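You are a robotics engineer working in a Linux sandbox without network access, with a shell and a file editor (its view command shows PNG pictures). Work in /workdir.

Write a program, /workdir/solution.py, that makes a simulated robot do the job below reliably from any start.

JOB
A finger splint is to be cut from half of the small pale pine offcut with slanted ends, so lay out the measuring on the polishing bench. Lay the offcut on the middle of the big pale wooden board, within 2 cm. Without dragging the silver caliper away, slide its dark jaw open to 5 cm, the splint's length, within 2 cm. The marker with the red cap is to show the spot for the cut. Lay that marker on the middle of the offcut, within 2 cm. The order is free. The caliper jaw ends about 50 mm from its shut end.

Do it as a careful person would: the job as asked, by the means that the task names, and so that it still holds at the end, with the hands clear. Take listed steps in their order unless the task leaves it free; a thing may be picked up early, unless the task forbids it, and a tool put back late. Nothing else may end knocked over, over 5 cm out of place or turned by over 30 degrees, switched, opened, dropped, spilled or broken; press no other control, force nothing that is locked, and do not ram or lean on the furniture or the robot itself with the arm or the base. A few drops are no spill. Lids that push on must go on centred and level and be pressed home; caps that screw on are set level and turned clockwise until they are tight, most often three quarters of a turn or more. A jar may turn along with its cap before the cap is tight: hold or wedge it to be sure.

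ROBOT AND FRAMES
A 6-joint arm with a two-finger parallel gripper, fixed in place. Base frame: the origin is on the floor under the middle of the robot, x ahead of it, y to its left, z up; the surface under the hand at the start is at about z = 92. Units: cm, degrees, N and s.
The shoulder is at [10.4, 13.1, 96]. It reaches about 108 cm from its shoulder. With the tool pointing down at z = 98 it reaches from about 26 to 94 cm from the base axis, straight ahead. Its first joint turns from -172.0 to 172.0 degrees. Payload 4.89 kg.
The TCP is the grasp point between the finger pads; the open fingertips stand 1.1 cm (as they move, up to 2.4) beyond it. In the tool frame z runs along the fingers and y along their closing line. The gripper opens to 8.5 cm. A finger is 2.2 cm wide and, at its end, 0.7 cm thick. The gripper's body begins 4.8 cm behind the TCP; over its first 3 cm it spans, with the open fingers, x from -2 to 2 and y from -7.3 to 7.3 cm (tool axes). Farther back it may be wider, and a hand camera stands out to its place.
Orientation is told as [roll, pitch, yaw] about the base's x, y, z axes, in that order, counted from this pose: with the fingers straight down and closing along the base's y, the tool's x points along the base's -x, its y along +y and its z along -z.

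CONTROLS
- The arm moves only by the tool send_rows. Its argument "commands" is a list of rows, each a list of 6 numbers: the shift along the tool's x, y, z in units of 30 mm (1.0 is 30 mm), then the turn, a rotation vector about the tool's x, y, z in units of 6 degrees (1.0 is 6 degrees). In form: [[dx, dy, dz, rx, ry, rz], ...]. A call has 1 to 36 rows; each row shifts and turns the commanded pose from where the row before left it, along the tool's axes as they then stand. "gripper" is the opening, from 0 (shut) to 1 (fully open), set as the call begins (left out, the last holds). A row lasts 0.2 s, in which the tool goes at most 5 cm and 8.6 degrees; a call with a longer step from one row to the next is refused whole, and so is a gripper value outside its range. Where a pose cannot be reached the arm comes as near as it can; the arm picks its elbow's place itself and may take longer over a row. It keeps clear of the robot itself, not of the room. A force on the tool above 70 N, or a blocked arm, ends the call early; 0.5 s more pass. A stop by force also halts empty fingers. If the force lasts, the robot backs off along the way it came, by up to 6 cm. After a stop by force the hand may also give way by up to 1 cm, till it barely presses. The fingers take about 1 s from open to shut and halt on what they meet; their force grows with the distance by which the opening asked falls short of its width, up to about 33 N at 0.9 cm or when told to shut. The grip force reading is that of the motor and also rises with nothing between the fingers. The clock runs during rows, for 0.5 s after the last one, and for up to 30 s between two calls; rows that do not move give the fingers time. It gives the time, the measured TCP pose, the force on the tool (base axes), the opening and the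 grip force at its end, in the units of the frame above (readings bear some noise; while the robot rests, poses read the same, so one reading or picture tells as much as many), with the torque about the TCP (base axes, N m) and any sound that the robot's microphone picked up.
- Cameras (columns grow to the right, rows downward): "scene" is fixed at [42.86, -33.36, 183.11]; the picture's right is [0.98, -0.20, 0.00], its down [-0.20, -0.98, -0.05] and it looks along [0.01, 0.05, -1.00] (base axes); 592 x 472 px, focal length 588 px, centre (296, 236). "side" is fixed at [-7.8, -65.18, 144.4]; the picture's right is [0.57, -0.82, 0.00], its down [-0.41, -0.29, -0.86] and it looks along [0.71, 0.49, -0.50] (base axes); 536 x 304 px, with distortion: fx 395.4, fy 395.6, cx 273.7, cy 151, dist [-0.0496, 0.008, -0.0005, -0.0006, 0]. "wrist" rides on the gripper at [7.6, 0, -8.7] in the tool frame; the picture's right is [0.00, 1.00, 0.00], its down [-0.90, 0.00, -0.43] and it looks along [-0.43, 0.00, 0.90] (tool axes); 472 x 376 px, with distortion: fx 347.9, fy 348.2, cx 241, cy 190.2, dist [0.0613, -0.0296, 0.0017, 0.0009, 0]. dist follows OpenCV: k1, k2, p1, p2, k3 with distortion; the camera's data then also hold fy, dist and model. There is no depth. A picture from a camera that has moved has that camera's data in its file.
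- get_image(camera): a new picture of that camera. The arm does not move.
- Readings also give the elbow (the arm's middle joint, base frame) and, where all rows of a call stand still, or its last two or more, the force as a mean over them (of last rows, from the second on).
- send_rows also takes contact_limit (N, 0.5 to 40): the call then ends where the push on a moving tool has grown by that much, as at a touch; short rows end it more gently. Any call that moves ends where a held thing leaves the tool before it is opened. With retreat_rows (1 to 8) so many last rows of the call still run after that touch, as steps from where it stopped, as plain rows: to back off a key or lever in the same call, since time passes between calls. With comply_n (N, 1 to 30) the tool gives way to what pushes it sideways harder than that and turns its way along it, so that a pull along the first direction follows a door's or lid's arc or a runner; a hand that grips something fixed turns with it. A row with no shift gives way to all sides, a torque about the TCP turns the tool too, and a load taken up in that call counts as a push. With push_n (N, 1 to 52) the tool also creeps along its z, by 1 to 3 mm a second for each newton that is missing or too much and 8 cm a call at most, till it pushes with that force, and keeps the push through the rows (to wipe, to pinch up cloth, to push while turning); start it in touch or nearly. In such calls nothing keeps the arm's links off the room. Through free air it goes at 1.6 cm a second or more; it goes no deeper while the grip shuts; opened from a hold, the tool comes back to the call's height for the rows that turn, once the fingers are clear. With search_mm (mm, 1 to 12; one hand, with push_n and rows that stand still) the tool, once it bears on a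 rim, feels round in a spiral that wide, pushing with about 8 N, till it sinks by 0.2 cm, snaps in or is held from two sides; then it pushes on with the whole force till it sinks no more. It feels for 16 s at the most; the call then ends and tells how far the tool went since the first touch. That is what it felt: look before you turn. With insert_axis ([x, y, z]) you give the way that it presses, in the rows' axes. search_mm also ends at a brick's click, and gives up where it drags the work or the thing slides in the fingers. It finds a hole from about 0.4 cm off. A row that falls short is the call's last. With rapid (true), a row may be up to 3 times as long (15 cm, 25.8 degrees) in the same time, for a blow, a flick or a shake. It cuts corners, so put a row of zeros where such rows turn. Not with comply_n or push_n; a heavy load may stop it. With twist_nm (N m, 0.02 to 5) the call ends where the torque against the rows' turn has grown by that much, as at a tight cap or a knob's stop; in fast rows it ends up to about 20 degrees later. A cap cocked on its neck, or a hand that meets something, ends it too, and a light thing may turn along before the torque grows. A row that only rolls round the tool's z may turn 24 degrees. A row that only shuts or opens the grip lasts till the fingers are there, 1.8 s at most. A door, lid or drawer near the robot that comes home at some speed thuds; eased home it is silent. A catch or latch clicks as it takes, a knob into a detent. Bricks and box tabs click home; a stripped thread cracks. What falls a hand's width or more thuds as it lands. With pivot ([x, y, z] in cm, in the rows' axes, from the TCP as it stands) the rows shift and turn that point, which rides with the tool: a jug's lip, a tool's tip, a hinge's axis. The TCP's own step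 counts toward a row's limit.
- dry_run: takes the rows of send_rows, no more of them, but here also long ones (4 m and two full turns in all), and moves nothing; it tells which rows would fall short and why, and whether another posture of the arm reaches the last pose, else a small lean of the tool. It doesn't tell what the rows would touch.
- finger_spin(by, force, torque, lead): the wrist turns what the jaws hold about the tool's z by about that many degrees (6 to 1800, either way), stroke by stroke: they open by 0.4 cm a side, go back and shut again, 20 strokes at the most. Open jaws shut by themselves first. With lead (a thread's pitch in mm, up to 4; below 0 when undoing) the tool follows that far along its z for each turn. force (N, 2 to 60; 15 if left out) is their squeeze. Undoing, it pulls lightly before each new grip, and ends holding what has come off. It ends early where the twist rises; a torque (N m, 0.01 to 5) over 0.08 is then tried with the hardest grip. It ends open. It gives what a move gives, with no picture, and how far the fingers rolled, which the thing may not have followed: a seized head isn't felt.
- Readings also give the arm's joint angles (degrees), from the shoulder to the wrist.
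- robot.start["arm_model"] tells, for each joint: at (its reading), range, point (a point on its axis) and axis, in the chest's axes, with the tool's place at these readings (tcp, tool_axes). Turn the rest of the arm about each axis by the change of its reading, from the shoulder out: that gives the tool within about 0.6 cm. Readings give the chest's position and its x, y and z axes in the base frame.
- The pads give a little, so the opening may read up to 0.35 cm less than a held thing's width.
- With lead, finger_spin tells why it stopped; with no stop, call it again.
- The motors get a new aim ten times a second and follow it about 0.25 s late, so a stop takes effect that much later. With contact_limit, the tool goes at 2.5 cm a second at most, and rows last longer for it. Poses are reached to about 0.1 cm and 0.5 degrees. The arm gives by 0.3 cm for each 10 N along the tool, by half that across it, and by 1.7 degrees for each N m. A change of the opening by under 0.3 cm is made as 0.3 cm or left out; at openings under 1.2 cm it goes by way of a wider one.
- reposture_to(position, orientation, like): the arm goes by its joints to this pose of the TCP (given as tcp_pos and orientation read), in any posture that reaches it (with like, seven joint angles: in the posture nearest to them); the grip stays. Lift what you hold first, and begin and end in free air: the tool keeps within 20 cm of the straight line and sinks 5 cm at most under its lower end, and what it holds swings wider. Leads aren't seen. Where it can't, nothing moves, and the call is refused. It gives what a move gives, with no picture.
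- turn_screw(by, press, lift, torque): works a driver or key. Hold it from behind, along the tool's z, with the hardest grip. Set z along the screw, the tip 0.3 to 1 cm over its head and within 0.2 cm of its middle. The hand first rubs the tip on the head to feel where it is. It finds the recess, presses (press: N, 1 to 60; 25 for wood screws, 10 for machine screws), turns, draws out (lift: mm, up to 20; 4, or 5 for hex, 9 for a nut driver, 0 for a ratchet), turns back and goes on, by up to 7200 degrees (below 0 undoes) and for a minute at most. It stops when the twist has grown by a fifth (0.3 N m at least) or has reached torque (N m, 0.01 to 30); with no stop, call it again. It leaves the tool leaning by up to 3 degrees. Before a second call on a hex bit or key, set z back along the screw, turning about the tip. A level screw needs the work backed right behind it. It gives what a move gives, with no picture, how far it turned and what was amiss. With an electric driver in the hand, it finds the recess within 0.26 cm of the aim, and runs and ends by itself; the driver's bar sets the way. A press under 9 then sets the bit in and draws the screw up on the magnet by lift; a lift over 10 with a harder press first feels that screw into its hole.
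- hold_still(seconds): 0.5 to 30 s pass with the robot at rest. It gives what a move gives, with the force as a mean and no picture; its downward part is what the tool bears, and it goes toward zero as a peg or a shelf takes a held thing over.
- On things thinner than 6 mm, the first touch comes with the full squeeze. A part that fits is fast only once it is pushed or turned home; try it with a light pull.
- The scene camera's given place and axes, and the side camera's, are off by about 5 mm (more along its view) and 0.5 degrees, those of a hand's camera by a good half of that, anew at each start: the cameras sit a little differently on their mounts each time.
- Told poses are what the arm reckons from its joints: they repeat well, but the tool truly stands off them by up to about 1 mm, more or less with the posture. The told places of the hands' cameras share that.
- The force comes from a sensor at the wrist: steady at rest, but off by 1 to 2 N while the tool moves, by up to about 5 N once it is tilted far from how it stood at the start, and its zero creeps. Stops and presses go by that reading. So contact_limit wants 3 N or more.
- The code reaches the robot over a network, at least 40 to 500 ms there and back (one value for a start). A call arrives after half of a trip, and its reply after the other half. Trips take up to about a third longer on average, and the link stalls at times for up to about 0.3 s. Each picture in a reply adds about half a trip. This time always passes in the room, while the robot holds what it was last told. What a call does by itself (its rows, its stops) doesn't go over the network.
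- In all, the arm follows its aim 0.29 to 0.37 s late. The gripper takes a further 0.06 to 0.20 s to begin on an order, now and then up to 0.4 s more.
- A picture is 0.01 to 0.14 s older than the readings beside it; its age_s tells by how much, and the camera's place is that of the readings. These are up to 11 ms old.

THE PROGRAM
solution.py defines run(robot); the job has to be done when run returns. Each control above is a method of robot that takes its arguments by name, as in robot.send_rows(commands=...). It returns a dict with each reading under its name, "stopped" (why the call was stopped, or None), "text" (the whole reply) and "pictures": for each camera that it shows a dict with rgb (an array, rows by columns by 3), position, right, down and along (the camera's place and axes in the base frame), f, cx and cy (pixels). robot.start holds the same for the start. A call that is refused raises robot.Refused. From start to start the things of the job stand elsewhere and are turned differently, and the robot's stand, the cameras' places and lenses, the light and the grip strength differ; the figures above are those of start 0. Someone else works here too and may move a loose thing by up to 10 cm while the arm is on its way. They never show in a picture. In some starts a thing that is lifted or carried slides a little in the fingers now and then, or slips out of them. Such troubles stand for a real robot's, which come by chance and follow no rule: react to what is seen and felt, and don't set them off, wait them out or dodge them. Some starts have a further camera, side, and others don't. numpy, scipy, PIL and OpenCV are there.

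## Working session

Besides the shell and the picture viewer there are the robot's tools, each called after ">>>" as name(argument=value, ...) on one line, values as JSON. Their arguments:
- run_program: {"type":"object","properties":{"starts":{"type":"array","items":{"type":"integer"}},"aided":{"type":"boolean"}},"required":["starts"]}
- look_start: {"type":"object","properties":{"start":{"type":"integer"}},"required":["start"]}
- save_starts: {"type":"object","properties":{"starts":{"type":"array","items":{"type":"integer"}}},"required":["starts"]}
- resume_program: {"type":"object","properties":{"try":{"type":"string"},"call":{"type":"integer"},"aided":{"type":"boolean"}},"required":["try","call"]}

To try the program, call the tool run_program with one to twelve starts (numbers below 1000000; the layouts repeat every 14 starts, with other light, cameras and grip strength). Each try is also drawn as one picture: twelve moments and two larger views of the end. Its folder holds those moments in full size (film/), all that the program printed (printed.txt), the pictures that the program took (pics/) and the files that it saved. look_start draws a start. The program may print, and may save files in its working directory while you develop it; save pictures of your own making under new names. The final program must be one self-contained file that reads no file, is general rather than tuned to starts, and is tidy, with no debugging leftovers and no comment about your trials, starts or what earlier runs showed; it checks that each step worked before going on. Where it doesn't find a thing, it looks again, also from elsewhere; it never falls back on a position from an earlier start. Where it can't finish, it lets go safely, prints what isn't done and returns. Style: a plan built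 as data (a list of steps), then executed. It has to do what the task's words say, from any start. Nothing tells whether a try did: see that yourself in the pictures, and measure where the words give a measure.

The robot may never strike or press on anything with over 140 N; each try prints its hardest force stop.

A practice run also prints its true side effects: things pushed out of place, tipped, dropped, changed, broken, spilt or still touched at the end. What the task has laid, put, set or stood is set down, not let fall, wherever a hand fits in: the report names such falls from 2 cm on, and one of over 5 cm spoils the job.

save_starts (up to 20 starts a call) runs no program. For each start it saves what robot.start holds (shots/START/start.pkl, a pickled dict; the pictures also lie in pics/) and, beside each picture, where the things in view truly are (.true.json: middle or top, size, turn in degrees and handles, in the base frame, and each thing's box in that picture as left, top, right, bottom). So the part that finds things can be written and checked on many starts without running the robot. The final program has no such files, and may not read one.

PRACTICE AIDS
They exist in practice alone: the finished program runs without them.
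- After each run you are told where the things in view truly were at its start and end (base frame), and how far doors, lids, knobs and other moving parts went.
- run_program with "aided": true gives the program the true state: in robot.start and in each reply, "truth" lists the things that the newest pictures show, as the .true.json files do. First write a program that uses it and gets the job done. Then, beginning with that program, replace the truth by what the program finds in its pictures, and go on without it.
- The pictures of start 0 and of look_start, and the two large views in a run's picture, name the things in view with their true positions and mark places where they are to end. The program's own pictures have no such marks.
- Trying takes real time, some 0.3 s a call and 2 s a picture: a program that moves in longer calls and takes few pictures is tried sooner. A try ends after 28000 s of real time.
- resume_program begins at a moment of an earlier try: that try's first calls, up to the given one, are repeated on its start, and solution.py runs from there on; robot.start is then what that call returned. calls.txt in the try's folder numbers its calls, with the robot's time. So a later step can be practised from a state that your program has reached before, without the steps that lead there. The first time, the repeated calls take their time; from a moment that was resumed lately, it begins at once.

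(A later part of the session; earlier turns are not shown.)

>>> run_program(starts=[2000,2001,2002,2003,2004,2005,2006,2007,2008,2009,2010,2011])

```text
start 2000: the program ran to its end; ended at 111 s after 66 calls; force stops 0; side effects: none; picture: runs/023_start2000/film.png
truly, at the start (base frame, cm): split pine offcut middle [49.0, -15.8, 92.9], turned -90.0 degrees; bare maple board middle [55.0, -27.0, 92.9], turned 180.0 degrees; caliper jaw middle [57.7, -47.1, 93.0], slid to -0.0 (shut 0.0, open 13.0); marker middle [48.9, -39.5, 92.8], turned 177.0 degrees; felt bob middle [46.9, -59.0, 93.1], turned -94.0 degrees; slide caliper middle [51.0, -48.7, 92.2], turned 180.0 degrees; hex nut middle [47.7, -62.8, 92.4], turned 59.0 degrees; ball bearing middle [46.2, -71.5, 92.5], turned 7.0 degrees; sanding drum middle [59.6, -55.5, 92.7], turned 2.0 degrees; rag middle [62.7, -63.1, 93.3], its own corners [[69.6, -67.3, 93.4], [62.6, -67.2, 92.1], [59.8, -69.7, 92.1], [53.6, -57.9, 92.1]], 47% lying open; marker middle [66.6, -36.8, 92.8], turned -168.0 degrees; grinding point middle [70.9, -49.5, 92.4], turned 161.0 degrees; polishing compound bar middle [70.2, -53.9, 93.3], turned -179.0 degrees; sanding drum middle [74.1, -46.4, 92.7], turned 152.0 degrees
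truly, at the end (base frame, cm): split pine offcut middle [55.0, -27.1, 94.7], turned -91.0 degrees; bare maple board middle [55.0, -27.0, 92.9], turned 180.0 degrees; caliper jaw middle [52.8, -47.1, 93.0], slid to 4.94 (shut 0.0, open 13.0); marker middle [55.2, -27.4, 96.4], turned 179.0 degrees; slide caliper middle [51.0, -48.7, 92.2], turned 180.0 degrees; sanding drum middle [59.6, -55.5, 92.7], turned 2.0 degrees; felt bob middle [46.9, -59.0, 93.1], turned -94.0 degrees; hex nut middle [47.7, -62.8, 92.4], turned 59.0 degrees; marker middle [66.6, -36.8, 92.8], turned -168.0 degrees; grinding point middle [70.9, -49.5, 92.4], turned 161.0 degrees; polishing compound bar middle [70.2, -53.9, 93.3], turned -179.0 degrees; rag middle [62.7, -63.1, 93.3], its own corners [[69.6, -67.3, 93.4], [62.6, -67.2, 92.1], [59.8, -69.7, 92.1], [53.6, -57.9, 92.1]], 47% lying open; sanding drum middle [74.1, -46.4, 92.7], turned 152.0 degrees; grinding point middle [75.6, -51.7, 92.4], turned 113.0 degrees; ball bearing middle [46.2, -71.5, 92.5], turned 7.0 degrees; polishing compound bar middle [84.0, -52.0, 119.9], turned -100.0 degrees
truly, parts that move: caliper jaw slides from 0 (shut) to 130 (open) mm: -0 at the start, -0 to 49.4 on the way, 49.4 at the end
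The measuring is laid out.

start 2001: the program ran to its end; ended at 121 s after 66 calls; force stops 0; side effects: none; picture: runs/023_start2001/film.png
truly, at the start (base frame, cm): split pine offcut middle [49.0, -20.8, 92.9], turned -90.0 degrees; bare maple board middle [55.0, -32.0, 92.9], turned 180.0 degrees; caliper jaw middle [57.7, -52.1, 93.0], slid to -0.0 (shut 0.0, open 13.0); marker middle [49.1, -43.4, 92.8], turned 177.0 degrees; wood block middle [51.0, -6.0, 92.6], turned 180.0 degrees; sanding drum middle [61.0, -1.2, 92.7], turned -94.0 degrees; rotary tool cord middle [60.2, 14.5, 118.5]; felt bob middle [48.8, -12.7, 93.1], turned 75.0 degrees; pin punch middle [63.0, -3.9, 92.4], turned -153.0 degrees; hex nut middle [65.4, -8.5, 92.4], turned 106.0 degrees; sanding drum middle [46.8, 1.0, 92.7], turned 148.0 degrees; polishing compound bar middle [67.0, -20.0, 95.9], turned 175.0 degrees; grinding point middle [67.9, 0.3, 92.4], turned 144.0 degrees; hand file middle [65.5, -12.7, 93.0], turned -168.0 degrees; marker middle [70.1, -15.4, 92.8], turned -167.0 degrees; polishing compound bar middle [67.0, -20.0, 93.3], turned -175.0 degrees
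truly, at the end (base frame, cm): split pine offcut middle [54.9, -31.9, 94.7], turned -90.0 degrees; bare maple board middle [55.0, -32.0, 92.9], turned -180.0 degrees; caliper jaw middle [52.7, -52.1, 93.0], slid to 4.95 (shut 0.0, open 13.0); marker middle [55.0, -32.0, 96.4], turned 179.0 degrees; slide caliper middle [51.0, -53.7, 92.2], turned -180.0 degrees; sanding drum middle [59.6, -60.5, 92.7], turned 2.0 degrees; felt bob middle [46.9, -64.0, 93.1], turned -94.0 degrees; hex nut middle [47.7, -67.8, 92.4], turned 59.0 degrees; marker middle [66.6, -41.8, 92.8], turned -168.0 degrees; grinding point middle [70.9, -54.5, 92.4], turned 161.0 degrees; polishing compound bar middle [70.2, -58.9, 93.3], turned -179.0 degrees; rag middle [62.7, -68.1, 93.3], its own corners [[69.6, -72.3, 93.4], [62.6, -72.2, 92.1], [59.8, -74.7, 92.1], [53.6, -62.9, 92.1]], 47% lying open; sanding drum middle [74.1, -51.4, 92.7], turned 152.0 degrees; grinding point middle [75.6, -56.7, 92.4], turned 113.0 degrees; ball bearing middle [46.2, -76.5, 92.5], turned 7.0 degrees; polishing compound bar middle [84.0, -57.0, 119.9], turned -100.0 degrees
truly, parts that move: caliper jaw slides from 0 (shut) to 130 (open) mm: -0 at the start, -0 to 49.5 on the way, 49.5 at the end
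The measuring is laid out.

start 2002: the program ran to its end; ended at 119 s after 82 calls; force stops 0; side effects: none; picture: runs/023_start2002/film.png
truly, at the start (base frame, cm): split pine offcut middle [49.0, -20.8, 92.9], turned -90.0 degrees; bare maple board middle [55.0, -32.0, 92.9], turned 180.0 degrees; caliper jaw middle [57.7, -52.1, 93.0], slid to -0.0 (shut 0.0, open 13.0); marker middle [49.2, -44.7, 92.8], turned 177.0 degrees; polishing compound bar middle [67.0, -20.0, 95.9], turned 175.0 degrees; felt bob middle [48.8, -12.8, 93.1], turned 75.0 degrees; polishing compound bar middle [67.0, -20.0, 93.3], turned -175.0 degrees; marker middle [66.6, -41.8, 92.8], turned -168.0 degrees; wood block middle [51.0, -6.0, 92.6], turned 180.0 degrees; marker middle [70.1, -15.5, 92.8], turned -167.0 degrees; slide caliper middle [51.0, -53.7, 92.2], turned 180.0 degrees; hex nut middle [65.4, -8.5, 92.4], turned 106.0 degrees; grinding point middle [76.7, -26.7, 92.4], turned 142.0 degrees; felt bob middle [75.2, -17.7, 93.1], turned -79.0 degrees; hand file middle [65.5, -12.8, 93.0], turned -168.0 degrees; sanding drum middle [61.0, -1.2, 92.7], turned -94.0 degrees
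truly, at the end (base frame, cm): split pine offcut middle [55.0, -32.0, 94.7], turned -93.0 degrees; bare maple board middle [55.0, -32.0, 92.9], turned 180.0 degrees; caliper jaw middle [52.8, -52.1, 93.0], slid to 4.85 (shut 0.0, open 13.0); marker middle [55.0, -32.1, 96.4], turned 177.0 degrees; slide caliper middle [51.0, -53.7, 92.2], turned -180.0 degrees; sanding drum middle [59.6, -60.5, 92.7], turned 2.0 degrees; felt bob middle [46.9, -64.0, 93.1], turned -94.0 degrees; hex nut middle [47.6, -67.9, 92.4], turned 59.0 degrees; marker middle [66.6, -41.8, 92.8], turned -168.0 degrees; grinding point middle [70.9, -54.5, 92.4], turned 161.0 degrees; polishing compound bar middle [70.2, -59.0, 93.3], turned -179.0 degrees; rag middle [62.7, -68.2, 93.3], its own corners [[69.5, -72.4, 93.4], [62.6, -72.2, 92.1], [59.7, -74.7, 92.1], [53.6, -63.0, 92.1]], 47% lying open; sanding drum middle [74.0, -51.5, 92.7], turned 152.0 degrees; grinding point middle [75.6, -56.7, 92.4], turned 113.0 degrees; ball bearing middle [46.1, -76.5, 92.5], turned 7.0 degrees; polishing compound bar middle [84.0, -57.0, 119.9], turned -100.0 degrees
truly, parts that move: caliper jaw slides from 0 (shut) to 130 (open) mm: -0 at the start, -0 to 48.5 on the way, 48.5 at the end
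To lay the offcut on the middle of the board: the offcut is no longer where it was.
The measuring is laid out.

start 2003: the program ran to its end; ended at 106 s after 66 calls; force stops 0; side effects: none; picture: runs/023_start2003/film.png
truly, at the start (base frame, cm): split pine offcut middle [49.0, -25.8, 92.9], turned -90.0 degrees; bare maple board middle [55.0, -37.0, 92.9], turned 180.0 degrees; caliper jaw middle [57.7, -57.1, 93.0], slid to -0.0 (shut 0.0, open 13.0); marker middle [52.4, -51.1, 92.8], turned 177.0 degrees; felt bob middle [48.8, -17.8, 93.1], turned 75.0 degrees; polishing compound bar middle [67.0, -25.0, 95.9], turned 175.0 degrees; polishing compound bar middle [67.0, -25.0, 93.3], turned -175.0 degrees; wood block middle [51.0, -11.0, 92.6], turned 180.0 degrees; marker middle [66.6, -46.8, 92.8], turned -168.0 degrees; slide caliper middle [51.0, -58.7, 92.2], turned 180.0 degrees; marker middle [70.1, -20.5, 92.8], turned -167.0 degrees; hex nut middle [65.4, -13.5, 92.4], turned 106.0 degrees; sanding drum middle [46.8, -4.0, 92.7], turned 148.0 degrees; sanding drum middle [61.0, -6.2, 92.7], turned -94.0 degrees; hand file middle [65.5, -17.8, 93.0], turned -168.0 degrees; pin punch middle [63.0, -8.9, 92.4], turned -153.0 degrees
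truly, at the end (base frame, cm): split pine offcut middle [55.0, -37.1, 94.7], turned -90.0 degrees; bare maple board middle [55.0, -37.0, 92.9], turned 180.0 degrees; caliper jaw middle [52.7, -57.1, 93.0], slid to 5.0 (shut 0.0, open 13.0); marker middle [55.0, -37.2, 96.4], turned 180.0 degrees; slide caliper middle [51.0, -58.8, 92.2], turned -180.0 degrees; sanding drum middle [59.6, -65.5, 92.7], turned 2.0 degrees; felt bob middle [46.9, -69.0, 93.1], turned -94.0 degrees; hex nut middle [47.6, -72.9, 92.4], turned 59.0 degrees; marker middle [66.6, -46.8, 92.8], turned -168.0 degrees; grinding point middle [70.9, -59.5, 92.4], turned 161.0 degrees; polishing compound bar middle [70.2, -64.0, 93.3], turned -179.0 degrees; rag middle [62.7, -73.2, 93.3], its own corners [[69.5, -77.4, 93.4], [62.6, -77.2, 92.1], [59.7, -79.7, 92.1], [53.6, -68.0, 92.1]], 47% lying open; sanding drum middle [74.0, -56.5, 92.7], turned 152.0 degrees; grinding point middle [75.6, -61.7, 92.4], turned 113.0 degrees; ball bearing middle [46.1, -81.5, 92.5], turned 7.0 degrees; polishing compound bar middle [84.0, -62.0, 119.9], turned -100.0 degrees
truly, parts that move: caliper jaw slides from 0 (shut) to 130 (open) mm: -0 at the start, -0 to 50 on the way, 50 at the end
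The measuring is laid out.

start 2004: the program ran to its end; ended at 125 s after 66 calls; force stops 0; side effects: none; picture: runs/023_start2004/film.png
truly, at the start (base frame, cm): split pine offcut middle [49.0, -20.8, 92.9], turned -90.0 degrees; bare maple board middle [55.0, -32.0, 92.9], turned 180.0 degrees; caliper jaw middle [57.7, -52.1, 93.0], slid to -0.0 (shut 0.0, open 13.0); marker middle [48.4, -44.6, 92.8], turned 177.0 degrees; rotary tool cord middle [60.2, 14.5, 118.5]; rotary tool switch middle [57.1, 14.0, 97.6], slid to 0.0 (shut 0.0, open 1.4); rotary tool middle [56.2, 14.0, 94.6], turned -180.0 degrees; sanding drum middle [61.0, -1.2, 92.7], turned -94.0 degrees; sanding drum middle [46.8, 1.0, 92.7], turned 148.0 degrees; pin punch middle [63.0, -3.9, 92.4], turned -153.0 degrees; wood block middle [51.0, -6.0, 92.6], turned 180.0 degrees; grinding point middle [67.9, 0.3, 92.4], turned 144.0 degrees; felt polishing bob middle [69.7, 14.0, 94.6], turned to -0.0 degrees (shut 0.0, open 360.0); hex nut middle [65.4, -8.5, 92.4], turned 106.0 degrees; felt bob middle [48.8, -12.7, 93.1], turned 75.0 degrees; ball bearing middle [76.1, 8.6, 92.5], turned 84.0 degrees
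truly, at the end (base frame, cm): split pine offcut middle [55.1, -32.0, 94.7], turned -90.0 degrees; bare maple board middle [55.0, -32.0, 92.9], turned -180.0 degrees; caliper jaw middle [52.7, -52.1, 93.0], slid to 5.0 (shut 0.0, open 13.0); marker middle [55.1, -32.1, 96.4], turned 180.0 degrees; slide caliper middle [51.0, -53.7, 92.2], turned 180.0 degrees; sanding drum middle [59.6, -60.5, 92.7], turned 2.0 degrees; felt bob middle [46.9, -64.0, 93.1], turned -94.0 degrees; hex nut middle [47.7, -67.8, 92.4], turned 59.0 degrees; marker middle [66.6, -41.8, 92.8], turned -168.0 degrees; grinding point middle [70.9, -54.5, 92.4], turned 161.0 degrees; polishing compound bar middle [70.2, -58.9, 93.3], turned -179.0 degrees; rag middle [62.7, -68.1, 93.3], its own corners [[69.6, -72.3, 93.4], [62.6, -72.2, 92.1], [59.8, -74.7, 92.1], [53.6, -62.9, 92.1]], 47% lying open; sanding drum middle [74.1, -51.4, 92.7], turned 152.0 degrees; grinding point middle [75.6, -56.7, 92.4], turned 113.0 degrees; ball bearing middle [46.2, -76.5, 92.5], turned 7.0 degrees; polishing compound bar middle [67.0, -20.0, 95.9], turned 175.0 degrees
truly, parts that move: caliper jaw slides from 0 (shut) to 130 (open) mm: -0 at the start, -0 to 50 on the way, 50 at the end; rotary tool switch slides from 0 (shut) to 14 (open) mm: 0 at the start, 0 to 0 on the way, 0 at the end; felt polishing bob turns from 0 (shut) to 360 (open) degrees: -0 at the start, -0 to -0 on the way, -0 at the end
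The measuring is laid out.

start 2005: the program ran to its end; ended at 120 s after 66 calls; force stops 0; side effects: none; picture: runs/023_start2005/film.png
truly, at the start (base frame, cm): split pine offcut middle [44.0, -25.8, 92.9], turned -90.0 degrees; bare maple board middle [50.0, -37.0, 92.9], turned 180.0 degrees; caliper jaw middle [52.7, -57.1, 93.0], slid to -0.0 (shut 0.0, open 13.0); marker middle [45.5, -48.4, 92.8], turned 177.0 degrees; polishing compound bar middle [62.0, -25.0, 95.9], turned 175.0 degrees; hex nut middle [60.4, -13.5, 92.4], turned 106.0 degrees; felt bob middle [43.8, -17.8, 93.1], turned 75.0 degrees; sanding drum middle [56.0, -6.2, 92.7], turned -94.0 degrees; wood block middle [46.0, -11.0, 92.6], turned 180.0 degrees; pin punch middle [58.0, -8.9, 92.4], turned -153.0 degrees; polishing compound bar middle [62.0, -25.0, 93.3], turned -175.0 degrees; marker middle [65.1, -20.5, 92.8], turned -167.0 degrees; hand file middle [60.5, -17.8, 93.0], turned -168.0 degrees; rotary tool cord middle [55.2, 9.4, 118.5]; grinding point middle [62.9, -4.8, 92.4], turned 144.0 degrees; felt bob middle [70.2, -22.7, 93.1], turned -79.0 degrees
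truly, at the end (base frame, cm): split pine offcut middle [50.1, -37.0, 94.7], turned -90.0 degrees; bare maple board middle [50.0, -37.0, 92.9], turned 180.0 degrees; caliper jaw middle [47.7, -57.1, 93.0], slid to 4.98 (shut 0.0, open 13.0); marker middle [50.0, -37.2, 96.4], turned 179.0 degrees; slide caliper middle [46.0, -58.7, 92.2], turned 180.0 degrees; sanding drum middle [54.6, -65.5, 92.7], turned 2.0 degrees; felt bob middle [41.9, -69.0, 93.1], turned -94.0 degrees; hex nut middle [42.6, -72.9, 92.4], turned 59.0 degrees; marker middle [61.6, -46.8, 92.8], turned -168.0 degrees; grinding point middle [65.9, -59.5, 92.4], turned 161.0 degrees; polishing compound bar middle [65.2, -64.0, 93.3], turned -179.0 degrees; rag middle [57.7, -73.2, 93.3], its own corners [[64.5, -77.4, 93.4], [57.6, -77.2, 92.1], [54.7, -79.7, 92.1], [48.6, -67.9, 92.1]], 47% lying open; ball bearing middle [41.1, -81.5, 92.5], turned 7.0 degrees; polishing compound bar middle [62.0, -25.0, 95.9], turned 175.0 degrees; screwdriver middle [74.2, -42.3, 93.6], turned 179.0 degrees; polishing compound bar middle [62.0, -25.0, 93.3], turned -175.0 degrees
truly, parts that move: caliper jaw slides from 0 (shut) to 130 (open) mm: -0 at the start, -0 to 49.8 on the way, 49.8 at the end
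The measuring is laid out.

start 2006: the program ran to its end; ended at 104 s after 66 calls; force stops 0; side effects: none; picture: runs/023_start2006/film.png
truly, at the start (base frame, cm): split pine offcut middle [49.0, -25.8, 92.9], turned -90.0 degrees; bare maple board middle [55.0, -37.0, 92.9], turned 180.0 degrees; caliper jaw middle [57.7, -57.1, 93.0], slid to -0.0 (shut 0.0, open 13.0); marker middle [50.3, -51.3, 92.8], turned 177.0 degrees
truly, at the end (base frame, cm): split pine offcut middle [55.0, -37.0, 94.7], turned -90.0 degrees; bare maple board middle [55.0, -37.0, 92.9], turned 180.0 degrees; caliper jaw middle [52.8, -57.1, 93.0], slid to 4.89 (shut 0.0, open 13.0); marker middle [55.0, -37.3, 96.4], turned 179.0 degrees; slide caliper middle [51.0, -58.8, 92.2], turned -180.0 degrees; sanding drum middle [59.6, -65.5, 92.7], turned 2.0 degrees; felt bob middle [46.9, -69.0, 93.1], turned -94.0 degrees; hex nut middle [47.6, -72.9, 92.4], turned 59.0 degrees; marker middle [66.6, -46.8, 92.8], turned -168.0 degrees; grinding point middle [70.9, -59.5, 92.4], turned 161.0 degrees; polishing compound bar middle [70.2, -64.0, 93.3], turned -179.0 degrees; rag middle [62.7, -73.2, 93.3], its own corners [[69.5, -77.4, 93.4], [62.6, -77.2, 92.1], [59.7, -79.7, 92.1], [53.6, -68.0, 92.1]], 47% lying open; sanding drum middle [74.0, -56.5, 92.7], turned 152.0 degrees; grinding point middle [75.6, -61.7, 92.4], turned 113.0 degrees; ball bearing middle [46.1, -81.5, 92.5], turned 7.0 degrees; polishing compound bar middle [84.0, -62.0, 119.9], turned -100.0 degrees
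truly, parts that move: caliper jaw slides from 0 (shut) to 130 (open) mm: -0 at the start, -0 to 49 on the way, 48.9 at the end
The measuring is laid out.

start 2007: the program ran to its end; ended at 105 s after 66 calls; force stops 0; side effects: none; picture: runs/023_start2007/film.png
truly, at the start (base frame, cm): split pine offcut middle [49.0, -15.8, 92.9], turned -90.0 degrees; bare maple board middle [55.0, -27.0, 92.9], turned 180.0 degrees; caliper jaw middle [57.7, -47.1, 93.0], slid to -0.0 (shut 0.0, open 13.0); marker middle [48.3, -38.5, 92.8], turned 177.0 degrees; felt bob middle [48.8, -7.7, 93.1], turned 75.0 degrees; rotary tool cord middle [60.2, 19.5, 118.5]; wood block middle [51.0, -1.0, 92.6], turned 180.0 degrees; polishing compound bar middle [67.0, -15.0, 95.9], turned 175.0 degrees; sanding drum middle [61.0, 3.8, 92.7], turned -94.0 degrees; hex nut middle [65.4, -3.5, 92.4], turned 106.0 degrees; pin punch middle [63.0, 1.1, 92.4], turned -153.0 degrees; sanding drum middle [46.8, 6.0, 92.7], turned 148.0 degrees; polishing compound bar middle [67.0, -15.0, 93.3], turned -175.0 degrees; marker middle [70.1, -10.4, 92.8], turned -167.0 degrees; hand file middle [65.5, -7.7, 93.0], turned -168.0 degrees; grinding point middle [67.9, 5.3, 92.4], turned 144.0 degrees
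truly, at the end (base frame, cm): split pine offcut middle [55.0, -26.9, 94.7], turned -90.0 degrees; bare maple board middle [55.0, -27.0, 92.9], turned 180.0 degrees; caliper jaw middle [52.5, -47.1, 93.0], slid to 5.12 (shut 0.0, open 13.0); marker middle [54.9, -26.9, 96.4], turned 178.0 degrees; slide caliper middle [51.0, -48.7, 92.2], turned 180.0 degrees; sanding drum middle [59.6, -55.5, 92.7], turned 2.0 degrees; felt bob middle [46.9, -59.0, 93.1], turned -94.0 degrees; hex nut middle [47.7, -62.8, 92.4], turned 59.0 degrees; marker middle [66.6, -36.8, 92.8], turned -168.0 degrees; grinding point middle [70.9, -49.5, 92.4], turned 161.0 degrees; polishing compound bar middle [70.2, -53.9, 93.3], turned -179.0 degrees; rag middle [62.7, -63.1, 93.3], its own corners [[69.6, -67.3, 93.4], [62.6, -67.2, 92.1], [59.8, -69.7, 92.1], [53.6, -57.9, 92.1]], 47% lying open; sanding drum middle [74.1, -46.4, 92.7], turned 152.0 degrees; grinding point middle [75.6, -51.7, 92.4], turned 113.0 degrees; ball bearing middle [46.2, -71.5, 92.5], turned 7.0 degrees; polishing compound bar middle [84.0, -52.0, 119.9], turned -100.0 degrees
truly, parts that move: caliper jaw slides from 0 (shut) to 130 (open) mm: -0 at the start, -0 to 51.2 on the way, 51.2 at the end
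The measuring is laid out.

start 2008: the program ran to its end; ended at 186 s after 117 calls; force stops 0; side effects: none; picture: runs/023_start2008/film.png
truly, at the start (base frame, cm): split pine offcut middle [49.0, -20.8, 92.9], turned -90.0 degrees; bare maple board middle [55.0, -32.0, 92.9], turned 180.0 degrees; caliper jaw middle [57.7, -52.1, 93.0], slid to -0.0 (shut 0.0, open 13.0); marker middle [48.2, -44.9, 92.8], turned 177.0 degrees; slide caliper middle [51.0, -53.7, 92.2], turned 180.0 degrees; felt bob middle [48.8, -12.7, 93.1], turned 75.0 degrees; marker middle [66.6, -41.8, 92.8], turned -168.0 degrees; felt bob middle [46.9, -64.0, 93.1], turned -94.0 degrees; hex nut middle [47.7, -67.8, 92.4], turned 59.0 degrees; polishing compound bar middle [67.0, -20.0, 95.9], turned 175.0 degrees; sanding drum middle [59.6, -60.5, 92.7], turned 2.0 degrees; polishing compound bar middle [67.0, -20.0, 93.3], turned -175.0 degrees; wood block middle [51.0, -6.0, 92.6], turned 180.0 degrees; grinding point middle [70.9, -54.5, 92.4], turned 161.0 degrees; sanding drum middle [74.1, -51.4, 92.7], turned 152.0 degrees; marker middle [70.1, -15.4, 92.8], turned -167.0 degrees
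truly, at the end (base frame, cm): split pine offcut middle [55.1, -32.2, 94.7], turned -99.0 degrees; bare maple board middle [55.0, -32.0, 92.9], turned -180.0 degrees; caliper jaw middle [52.7, -52.1, 93.0], slid to 4.97 (shut 0.0, open 13.0); marker middle [54.9, -32.4, 96.4], turned 171.0 degrees; slide caliper middle [51.0, -53.7, 92.2], turned 180.0 degrees; sanding drum middle [59.6, -60.5, 92.7], turned 2.0 degrees; felt bob middle [46.9, -64.0, 93.1], turned -94.0 degrees; hex nut middle [47.7, -67.8, 92.4], turned 59.0 degrees; marker middle [66.6, -41.8, 92.8], turned -168.0 degrees; grinding point middle [70.9, -54.5, 92.4], turned 161.0 degrees; polishing compound bar middle [70.2, -58.9, 93.3], turned -179.0 degrees; rag middle [62.7, -68.1, 93.3], its own corners [[69.6, -72.3, 93.4], [62.6, -72.2, 92.1], [59.8, -74.7, 92.1], [53.6, -62.9, 92.1]], 47% lying open; sanding drum middle [74.1, -51.4, 92.7], turned 152.0 degrees; ball bearing middle [46.2, -76.5, 92.5], turned 7.0 degrees; polishing compound bar middle [84.0, -57.0, 119.9], turned -100.0 degrees; polishing compound bar middle [67.0, -20.0, 95.9], turned 175.0 degrees
truly, parts that move: caliper jaw slides from 0 (shut) to 130 (open) mm: -0 at the start, -0 to 49.7 on the way, 49.7 at the end
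To lay the offcut on the middle of the board: the offcut is not between the fingers.
To lay the offcut on the middle of the board: the offcut is not between the fingers.
To lay the marker on the middle of the offcut: the marker is no longer where it was.
To lay the marker on the middle of the offcut: a finger met something beside the marker.
The measuring is laid out.

start 2009: the program ran to its end; ended at 101 s after 66 calls; force stops 0; side effects: none; picture: runs/023_start2009/film.png
truly, at the start (base frame, cm): split pine offcut middle [49.0, -20.8, 92.9], turned -90.0 degrees; bare maple board middle [55.0, -32.0, 92.9], turned 180.0 degrees; caliper jaw middle [57.7, -52.1, 93.0], slid to -0.0 (shut 0.0, open 13.0); marker middle [49.9, -45.0, 92.8], turned 177.0 degrees; rotary tool cord middle [60.2, 14.4, 118.5]; sanding drum middle [46.8, 1.0, 92.7], turned 148.0 degrees; wood block middle [51.0, -6.0, 92.6], turned 180.0 degrees; rotary tool switch middle [57.2, 14.0, 97.6], slid to 0.0 (shut 0.0, open 1.4); felt bob middle [48.8, -12.8, 93.1], turned 75.0 degrees; rotary tool middle [56.3, 14.0, 94.6], turned 180.0 degrees; sanding drum middle [61.0, -1.2, 92.7], turned -94.0 degrees; pin punch middle [63.0, -3.9, 92.4], turned -153.0 degrees; grinding point middle [67.9, 0.2, 92.4], turned 144.0 degrees; hex nut middle [65.4, -8.5, 92.4], turned 106.0 degrees; felt polishing bob middle [69.7, 14.0, 94.6], turned to -0.0 degrees (shut 0.0, open 360.0); polishing compound bar middle [67.0, -20.0, 95.9], turned 175.0 degrees
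truly, at the end (base frame, cm): split pine offcut middle [55.3, -32.3, 94.7], turned -93.0 degrees; bare maple board middle [55.0, -32.0, 92.9], turned 180.0 degrees; caliper jaw middle [52.9, -52.2, 93.0], slid to 4.77 (shut 0.0, open 13.0); marker middle [55.5, -32.1, 96.4], turned 177.0 degrees; slide caliper middle [51.0, -53.8, 92.2], turned -180.0 degrees; sanding drum middle [59.6, -60.5, 92.7], turned 2.0 degrees; felt bob middle [46.9, -64.0, 93.1], turned -94.0 degrees; marker middle [66.6, -41.8, 92.8], turned -168.0 degrees; hex nut middle [47.6, -67.9, 92.4], turned 59.0 degrees; grinding point middle [70.9, -54.5, 92.4], turned 161.0 degrees; polishing compound bar middle [70.2, -59.0, 93.3], turned -179.0 degrees; rag middle [62.7, -68.2, 93.3], its own corners [[69.5, -72.4, 93.4], [62.6, -72.2, 92.1], [59.7, -74.7, 92.1], [53.6, -63.0, 92.1]], 47% lying open; sanding drum middle [74.0, -51.5, 92.7], turned 152.0 degrees; grinding point middle [75.6, -56.7, 92.4], turned 113.0 degrees; ball bearing middle [46.1, -76.5, 92.5], turned 7.0 degrees; polishing compound bar middle [67.0, -20.0, 95.9], turned 175.0 degrees
truly, parts that move: caliper jaw slides from 0 (shut) to 130 (open) mm: -0 at the start, -0 to 47.8 on the way, 47.7 at the end; rotary tool switch slides from 0 (shut) to 14 (open) mm: 0 at the start, 0 to 0 on the way, 0 at the end; felt polishing bob turns from 0 (shut) to 360 (open) degrees: -0 at the start, -0 to -0 on the way, -0 at the end
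The measuring is laid out.

start 2010: the program ran to its end; ended at 128 s after 76 calls; force stops 0; side effects: none; picture: runs/023_start2010/film.png
truly, at the start (base frame, cm): split pine offcut middle [49.0, -25.8, 92.9], turned -90.0 degrees; bare maple board middle [55.0, -37.0, 92.9], turned 180.0 degrees; caliper jaw middle [57.7, -57.1, 93.0], slid to -0.0 (shut 0.0, open 13.0); marker middle [50.9, -49.1, 92.8], turned 177.0 degrees; rotary tool cord middle [60.2, 9.5, 118.5]; rotary tool switch middle [57.1, 9.0, 97.6], slid to 0.0 (shut 0.0, open 1.4); sanding drum middle [61.0, -6.2, 92.7], turned -94.0 degrees; wood block middle [51.0, -11.0, 92.6], turned 180.0 degrees; pin punch middle [63.0, -8.9, 92.4], turned -153.0 degrees; felt bob middle [48.8, -17.7, 93.1], turned 75.0 degrees; sanding drum middle [46.8, -4.0, 92.7], turned 148.0 degrees; rotary tool middle [56.2, 9.0, 94.6], turned -180.0 degrees; grinding point middle [67.9, -4.7, 92.4], turned 144.0 degrees; hex nut middle [65.4, -13.5, 92.4], turned 106.0 degrees; polishing compound bar middle [67.0, -25.0, 95.9], turned 175.0 degrees; hand file middle [65.5, -17.7, 93.0], turned -168.0 degrees
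truly, at the end (base frame, cm): split pine offcut middle [55.0, -37.5, 94.7], turned -98.0 degrees; bare maple board middle [55.0, -37.0, 92.9], turned 180.0 degrees; caliper jaw middle [52.7, -57.1, 93.0], slid to 4.97 (shut 0.0, open 13.0); marker middle [55.1, -37.5, 96.4], turned 172.0 degrees; slide caliper middle [51.0, -58.7, 92.2], turned -180.0 degrees; sanding drum middle [59.6, -65.5, 92.7], turned 2.0 degrees; felt bob middle [46.9, -69.0, 93.1], turned -94.0 degrees; hex nut middle [47.7, -72.8, 92.4], turned 59.0 degrees; marker middle [66.6, -46.8, 92.8], turned -168.0 degrees; grinding point middle [70.9, -59.5, 92.4], turned 161.0 degrees; polishing compound bar middle [70.2, -63.9, 93.3], turned -179.0 degrees; rag middle [62.7, -73.1, 93.3], its own corners [[69.6, -77.3, 93.4], [62.6, -77.2, 92.1], [59.8, -79.7, 92.1], [53.6, -67.9, 92.1]], 47% lying open; sanding drum middle [74.1, -56.4, 92.7], turned 152.0 degrees; grinding point middle [75.6, -61.7, 92.4], turned 113.0 degrees; ball bearing middle [46.2, -81.5, 92.5], turned 7.0 degrees; polishing compound bar middle [84.0, -62.0, 119.9], turned -100.0 degrees
truly, parts that move: caliper jaw slides from 0 (shut) to 130 (open) mm: -0 at the start, -0 to 49.8 on the way, 49.7 at the end; rotary tool switch slides from 0 (shut) to 14 (open) mm: 0 at the start, 0 to 0 on the way, 0 at the end
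To lay the offcut on the middle of the board: the offcut is no longer where it was.
The measuring is laid out.

start 2011: the program ran to its end; ended at 106 s after 69 calls; force stops 0; side effects: none; picture: runs/023_start2011/film.png
truly, at the start (base frame, cm): split pine offcut middle [49.0, -15.8, 92.9], turned -90.0 degrees; bare maple board middle [55.0, -27.0, 92.9], turned 180.0 degrees; caliper jaw middle [57.7, -47.1, 93.0], slid to -0.0 (shut 0.0, open 13.0); marker middle [48.5, -40.5, 92.8], turned 177.0 degrees; slide caliper middle [51.0, -48.7, 92.2], turned 180.0 degrees; marker middle [66.6, -36.8, 92.8], turned -168.0 degrees; sanding drum middle [59.6, -55.5, 92.7], turned 2.0 degrees; polishing compound bar middle [67.0, -15.0, 95.9], turned 175.0 degrees; felt bob middle [46.9, -59.0, 93.1], turned -94.0 degrees; grinding point middle [70.9, -49.5, 92.4], turned 161.0 degrees; sanding drum middle [74.0, -46.5, 92.7], turned 152.0 degrees; polishing compound bar middle [67.0, -15.0, 93.3], turned -175.0 degrees; polishing compound bar middle [70.2, -54.0, 93.3], turned -179.0 degrees; hex nut middle [47.6, -62.9, 92.4], turned 59.0 degrees; felt bob middle [48.8, -7.8, 93.1], turned 75.0 degrees; rag middle [62.7, -63.2, 93.3], its own corners [[69.5, -67.4, 93.4], [62.6, -67.2, 92.1], [59.7, -69.7, 92.1], [53.6, -58.0, 92.1]], 47% lying open
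truly, at the end (base frame, cm): split pine offcut middle [54.9, -27.0, 94.7], turned -90.0 degrees; bare maple board middle [55.0, -27.0, 92.9], turned 180.0 degrees; caliper jaw middle [52.7, -47.1, 93.0], slid to 4.96 (shut 0.0, open 13.0); marker middle [54.9, -26.9, 96.4], turned 180.0 degrees; slide caliper middle [51.0, -48.7, 92.2], turned 180.0 degrees; sanding drum middle [59.6, -55.5, 92.7], turned 2.0 degrees; felt bob middle [46.9, -59.0, 93.1], turned -94.0 degrees; hex nut middle [47.6, -62.9, 92.4], turned 59.0 degrees; marker middle [66.6, -36.8, 92.8], turned -168.0 degrees; grinding point middle [70.9, -49.5, 92.4], turned 161.0 degrees; polishing compound bar middle [70.2, -54.0, 93.3], turned -179.0 degrees; rag middle [62.7, -63.2, 93.3], its own corners [[69.5, -67.4, 93.4], [62.6, -67.2, 92.1], [59.7, -69.7, 92.1], [53.6, -58.0, 92.1]], 47% lying open; sanding drum middle [74.0, -46.5, 92.7], turned 152.0 degrees; grinding point middle [75.6, -51.7, 92.4], turned 113.0 degrees; ball bearing middle [46.1, -71.5, 92.5], turned 7.0 degrees; polishing compound bar middle [84.0, -52.0, 119.9], turned -100.0 degrees
truly, parts that move: caliper jaw slides from 0 (shut) to 130 (open) mm: -0 at the start, -0 to 49.6 on the way, 49.6 at the end
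The measuring is laid out.
```

View /workdir/runs/023_start2008/film.png

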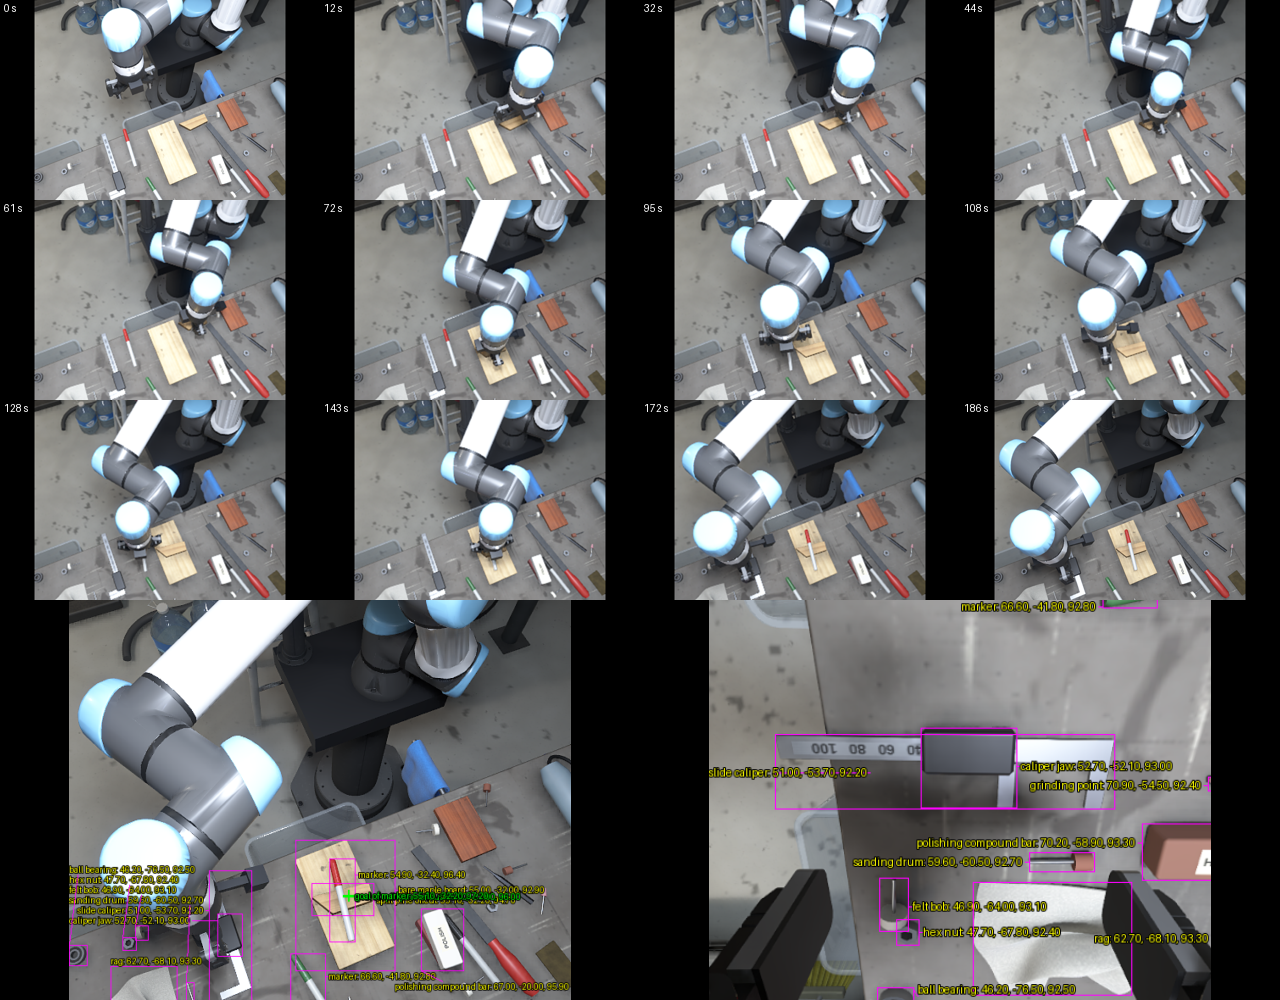

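```bash
cd /workdir && cat runs/023_start2008/calls.txt | cut -c1-170 | head -130; ls runs/023_start2008 runs/023_start2008/pics | head -80
```

```text
1 5.6 s send_rows
2 5.7 s get_image
3 8.1 s send_rows
4 8.2 s get_image
5 12.4 s send_rows
6 12.5 s get_image
7 16.4 s send_rows
8 16.6 s get_image
9 19.0 s send_rows
10 19.1 s get_image
11 21.3 s send_rows
12 22.2 s send_rows
13 22.4 s get_image
14 26.1 s send_rows
15 27.7 s send_rows
16 29.0 s send_rows
17 30.0 s send_rows
18 31.6 s send_rows
19 33.4 s send_rows
20 33.5 s get_image
21 35.6 s send_rows
22 35.7 s get_image
23 38.0 s send_rows
24 38.9 s send_rows
25 39.0 s get_image
26 42.7 s send_rows
27 44.3 s send_rows
28 45.8 s send_rows
29 46.8 s send_rows
30 48.3 s send_rows
31 50.2 s send_rows
32 50.4 s get_image
33 52.6 s send_rows
34 52.8 s get_image
35 54.9 s send_rows
36 55.9 s send_rows
37 56.1 s get_image
38 59.9 s send_rows
39 61.5 s send_rows
40 63.0 s send_rows
41 63.1 s get_image
42 66.5 s send_rows
43 66.6 s get_image
44 69.3 s send_rows
45 70.3 s send_rows
46 71.6 s send_rows
47 73.2 s send_rows
48 74.4 s send_rows
49 74.5 s get_image
50 76.2 s send_rows
51 76.3 s get_image
52 80.7 s send_rows
53 80.8 s get_image
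54 82.8 s send_rows
55 83.7 s send_rows
56 83.8 s get_image
57 85.5 s send_rows
58 88.9 s send_rows
59 89.0 s get_image
60 93.3 s send_rows
61 93.4 s get_image
62 95.1 s send_rows
63 95.2 s get_image
64 97.1 s send_rows
65 98.1 s send_rows
66 98.2 s get_image
67 101.3 s send_rows
68 102.5 s send_rows
69 102.6 s get_image
70 104.3 s send_rows
71 107.7 s send_rows
72 109.9 s send_rows
73 111.2 s send_rows
74 114.1 s send_rows
75 117.0 s send_rows
76 118.6 s send_rows
77 120.3 s send_rows
78 120.5 s get_image
79 124.6 s send_rows
80 124.7 s get_image
81 126.6 s send_rows
82 127.5 s send_rows
83 127.7 s get_image
84 131.4 s send_rows
85 133.2 s send_rows
86 135.1 s send_rows
87 135.2 s get_image
88 137.9 s send_rows
89 138.0 s get_image
90 140.7 s send_rows
91 141.7 s send_rows
92 143.0 s send_rows
93 144.6 s send_rows
94 148.0 s send_rows
95 148.2 s get_image
96 152.4 s send_rows
97 152.5 s get_image
98 156.0 s send_rows
99 156.1 s get_image
100 158.1 s send_rows
101 159.1 s send_rows
102 159.2 s get_image
103 162.9 s send_rows
104 165.1 s send_rows
105 167.9 s send_rows
106 169.8 s send_rows
107 171.5 s send_rows
108 172.7 s send_rows
109 172.8 s get_image
110 175.4 s send_rows
111 175.7 s get_image
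112 177.6 s send_rows
113 177.7 s get_image
114 181.8 s send_rows
115 181.9 s get_image
116 185.4 s send_rows
117 185.6 s get_image
runs/023_start2008:
calls.txt
film
film.png
pics
printed.txt
solution.py

runs/023_start2008/pics:
000_scene.json
000_scene.png
000_side.json
000_side.png
000_wrist.json
000_wrist.png
003_wrist.json
003_wrist.png
005_wrist.json
005_wrist.png
008_wrist.json
008_wrist.png
010_wrist.json
010_wrist.png
013_wrist.json
013_wrist.png
016_wrist.json
016_wrist.png
025_wrist.json
025_wrist.png
027_wrist.json
027_wrist.png
031_wrist.json
031_wrist.png
040_wrist.json
040_wrist.png
042_wrist.json
042_wrist.png
046_wrist.json
046_wrist.png
051_wrist.json
051_wrist.png
054_wrist.json
054_wrist.png
061_wrist.json
061_wrist.png
063_wrist.json
063_wrist.png
066_wrist.json
066_wrist.png
069_wrist.json
069_wrist.png
073_wrist.json
073_wrist.png
075_wrist.json
075_wrist.png
078_wrist.json
078_wrist.png
081_wrist.json
081_wrist.png
085_wrist.json
085_wrist.png
097_wrist.json
097_wrist.png
099_wrist.json
099_wrist.png
103_wrist.json
103_wrist.png
108_wrist.json
108_wrist.png
110_wrist.json
110_wrist.png
117_wrist.json
117_wrist.png
120_wrist.json
120_wrist.png
122_wrist.json
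122_wrist.png
125_wrist.json
125_wrist.png
134_wrist.json
```

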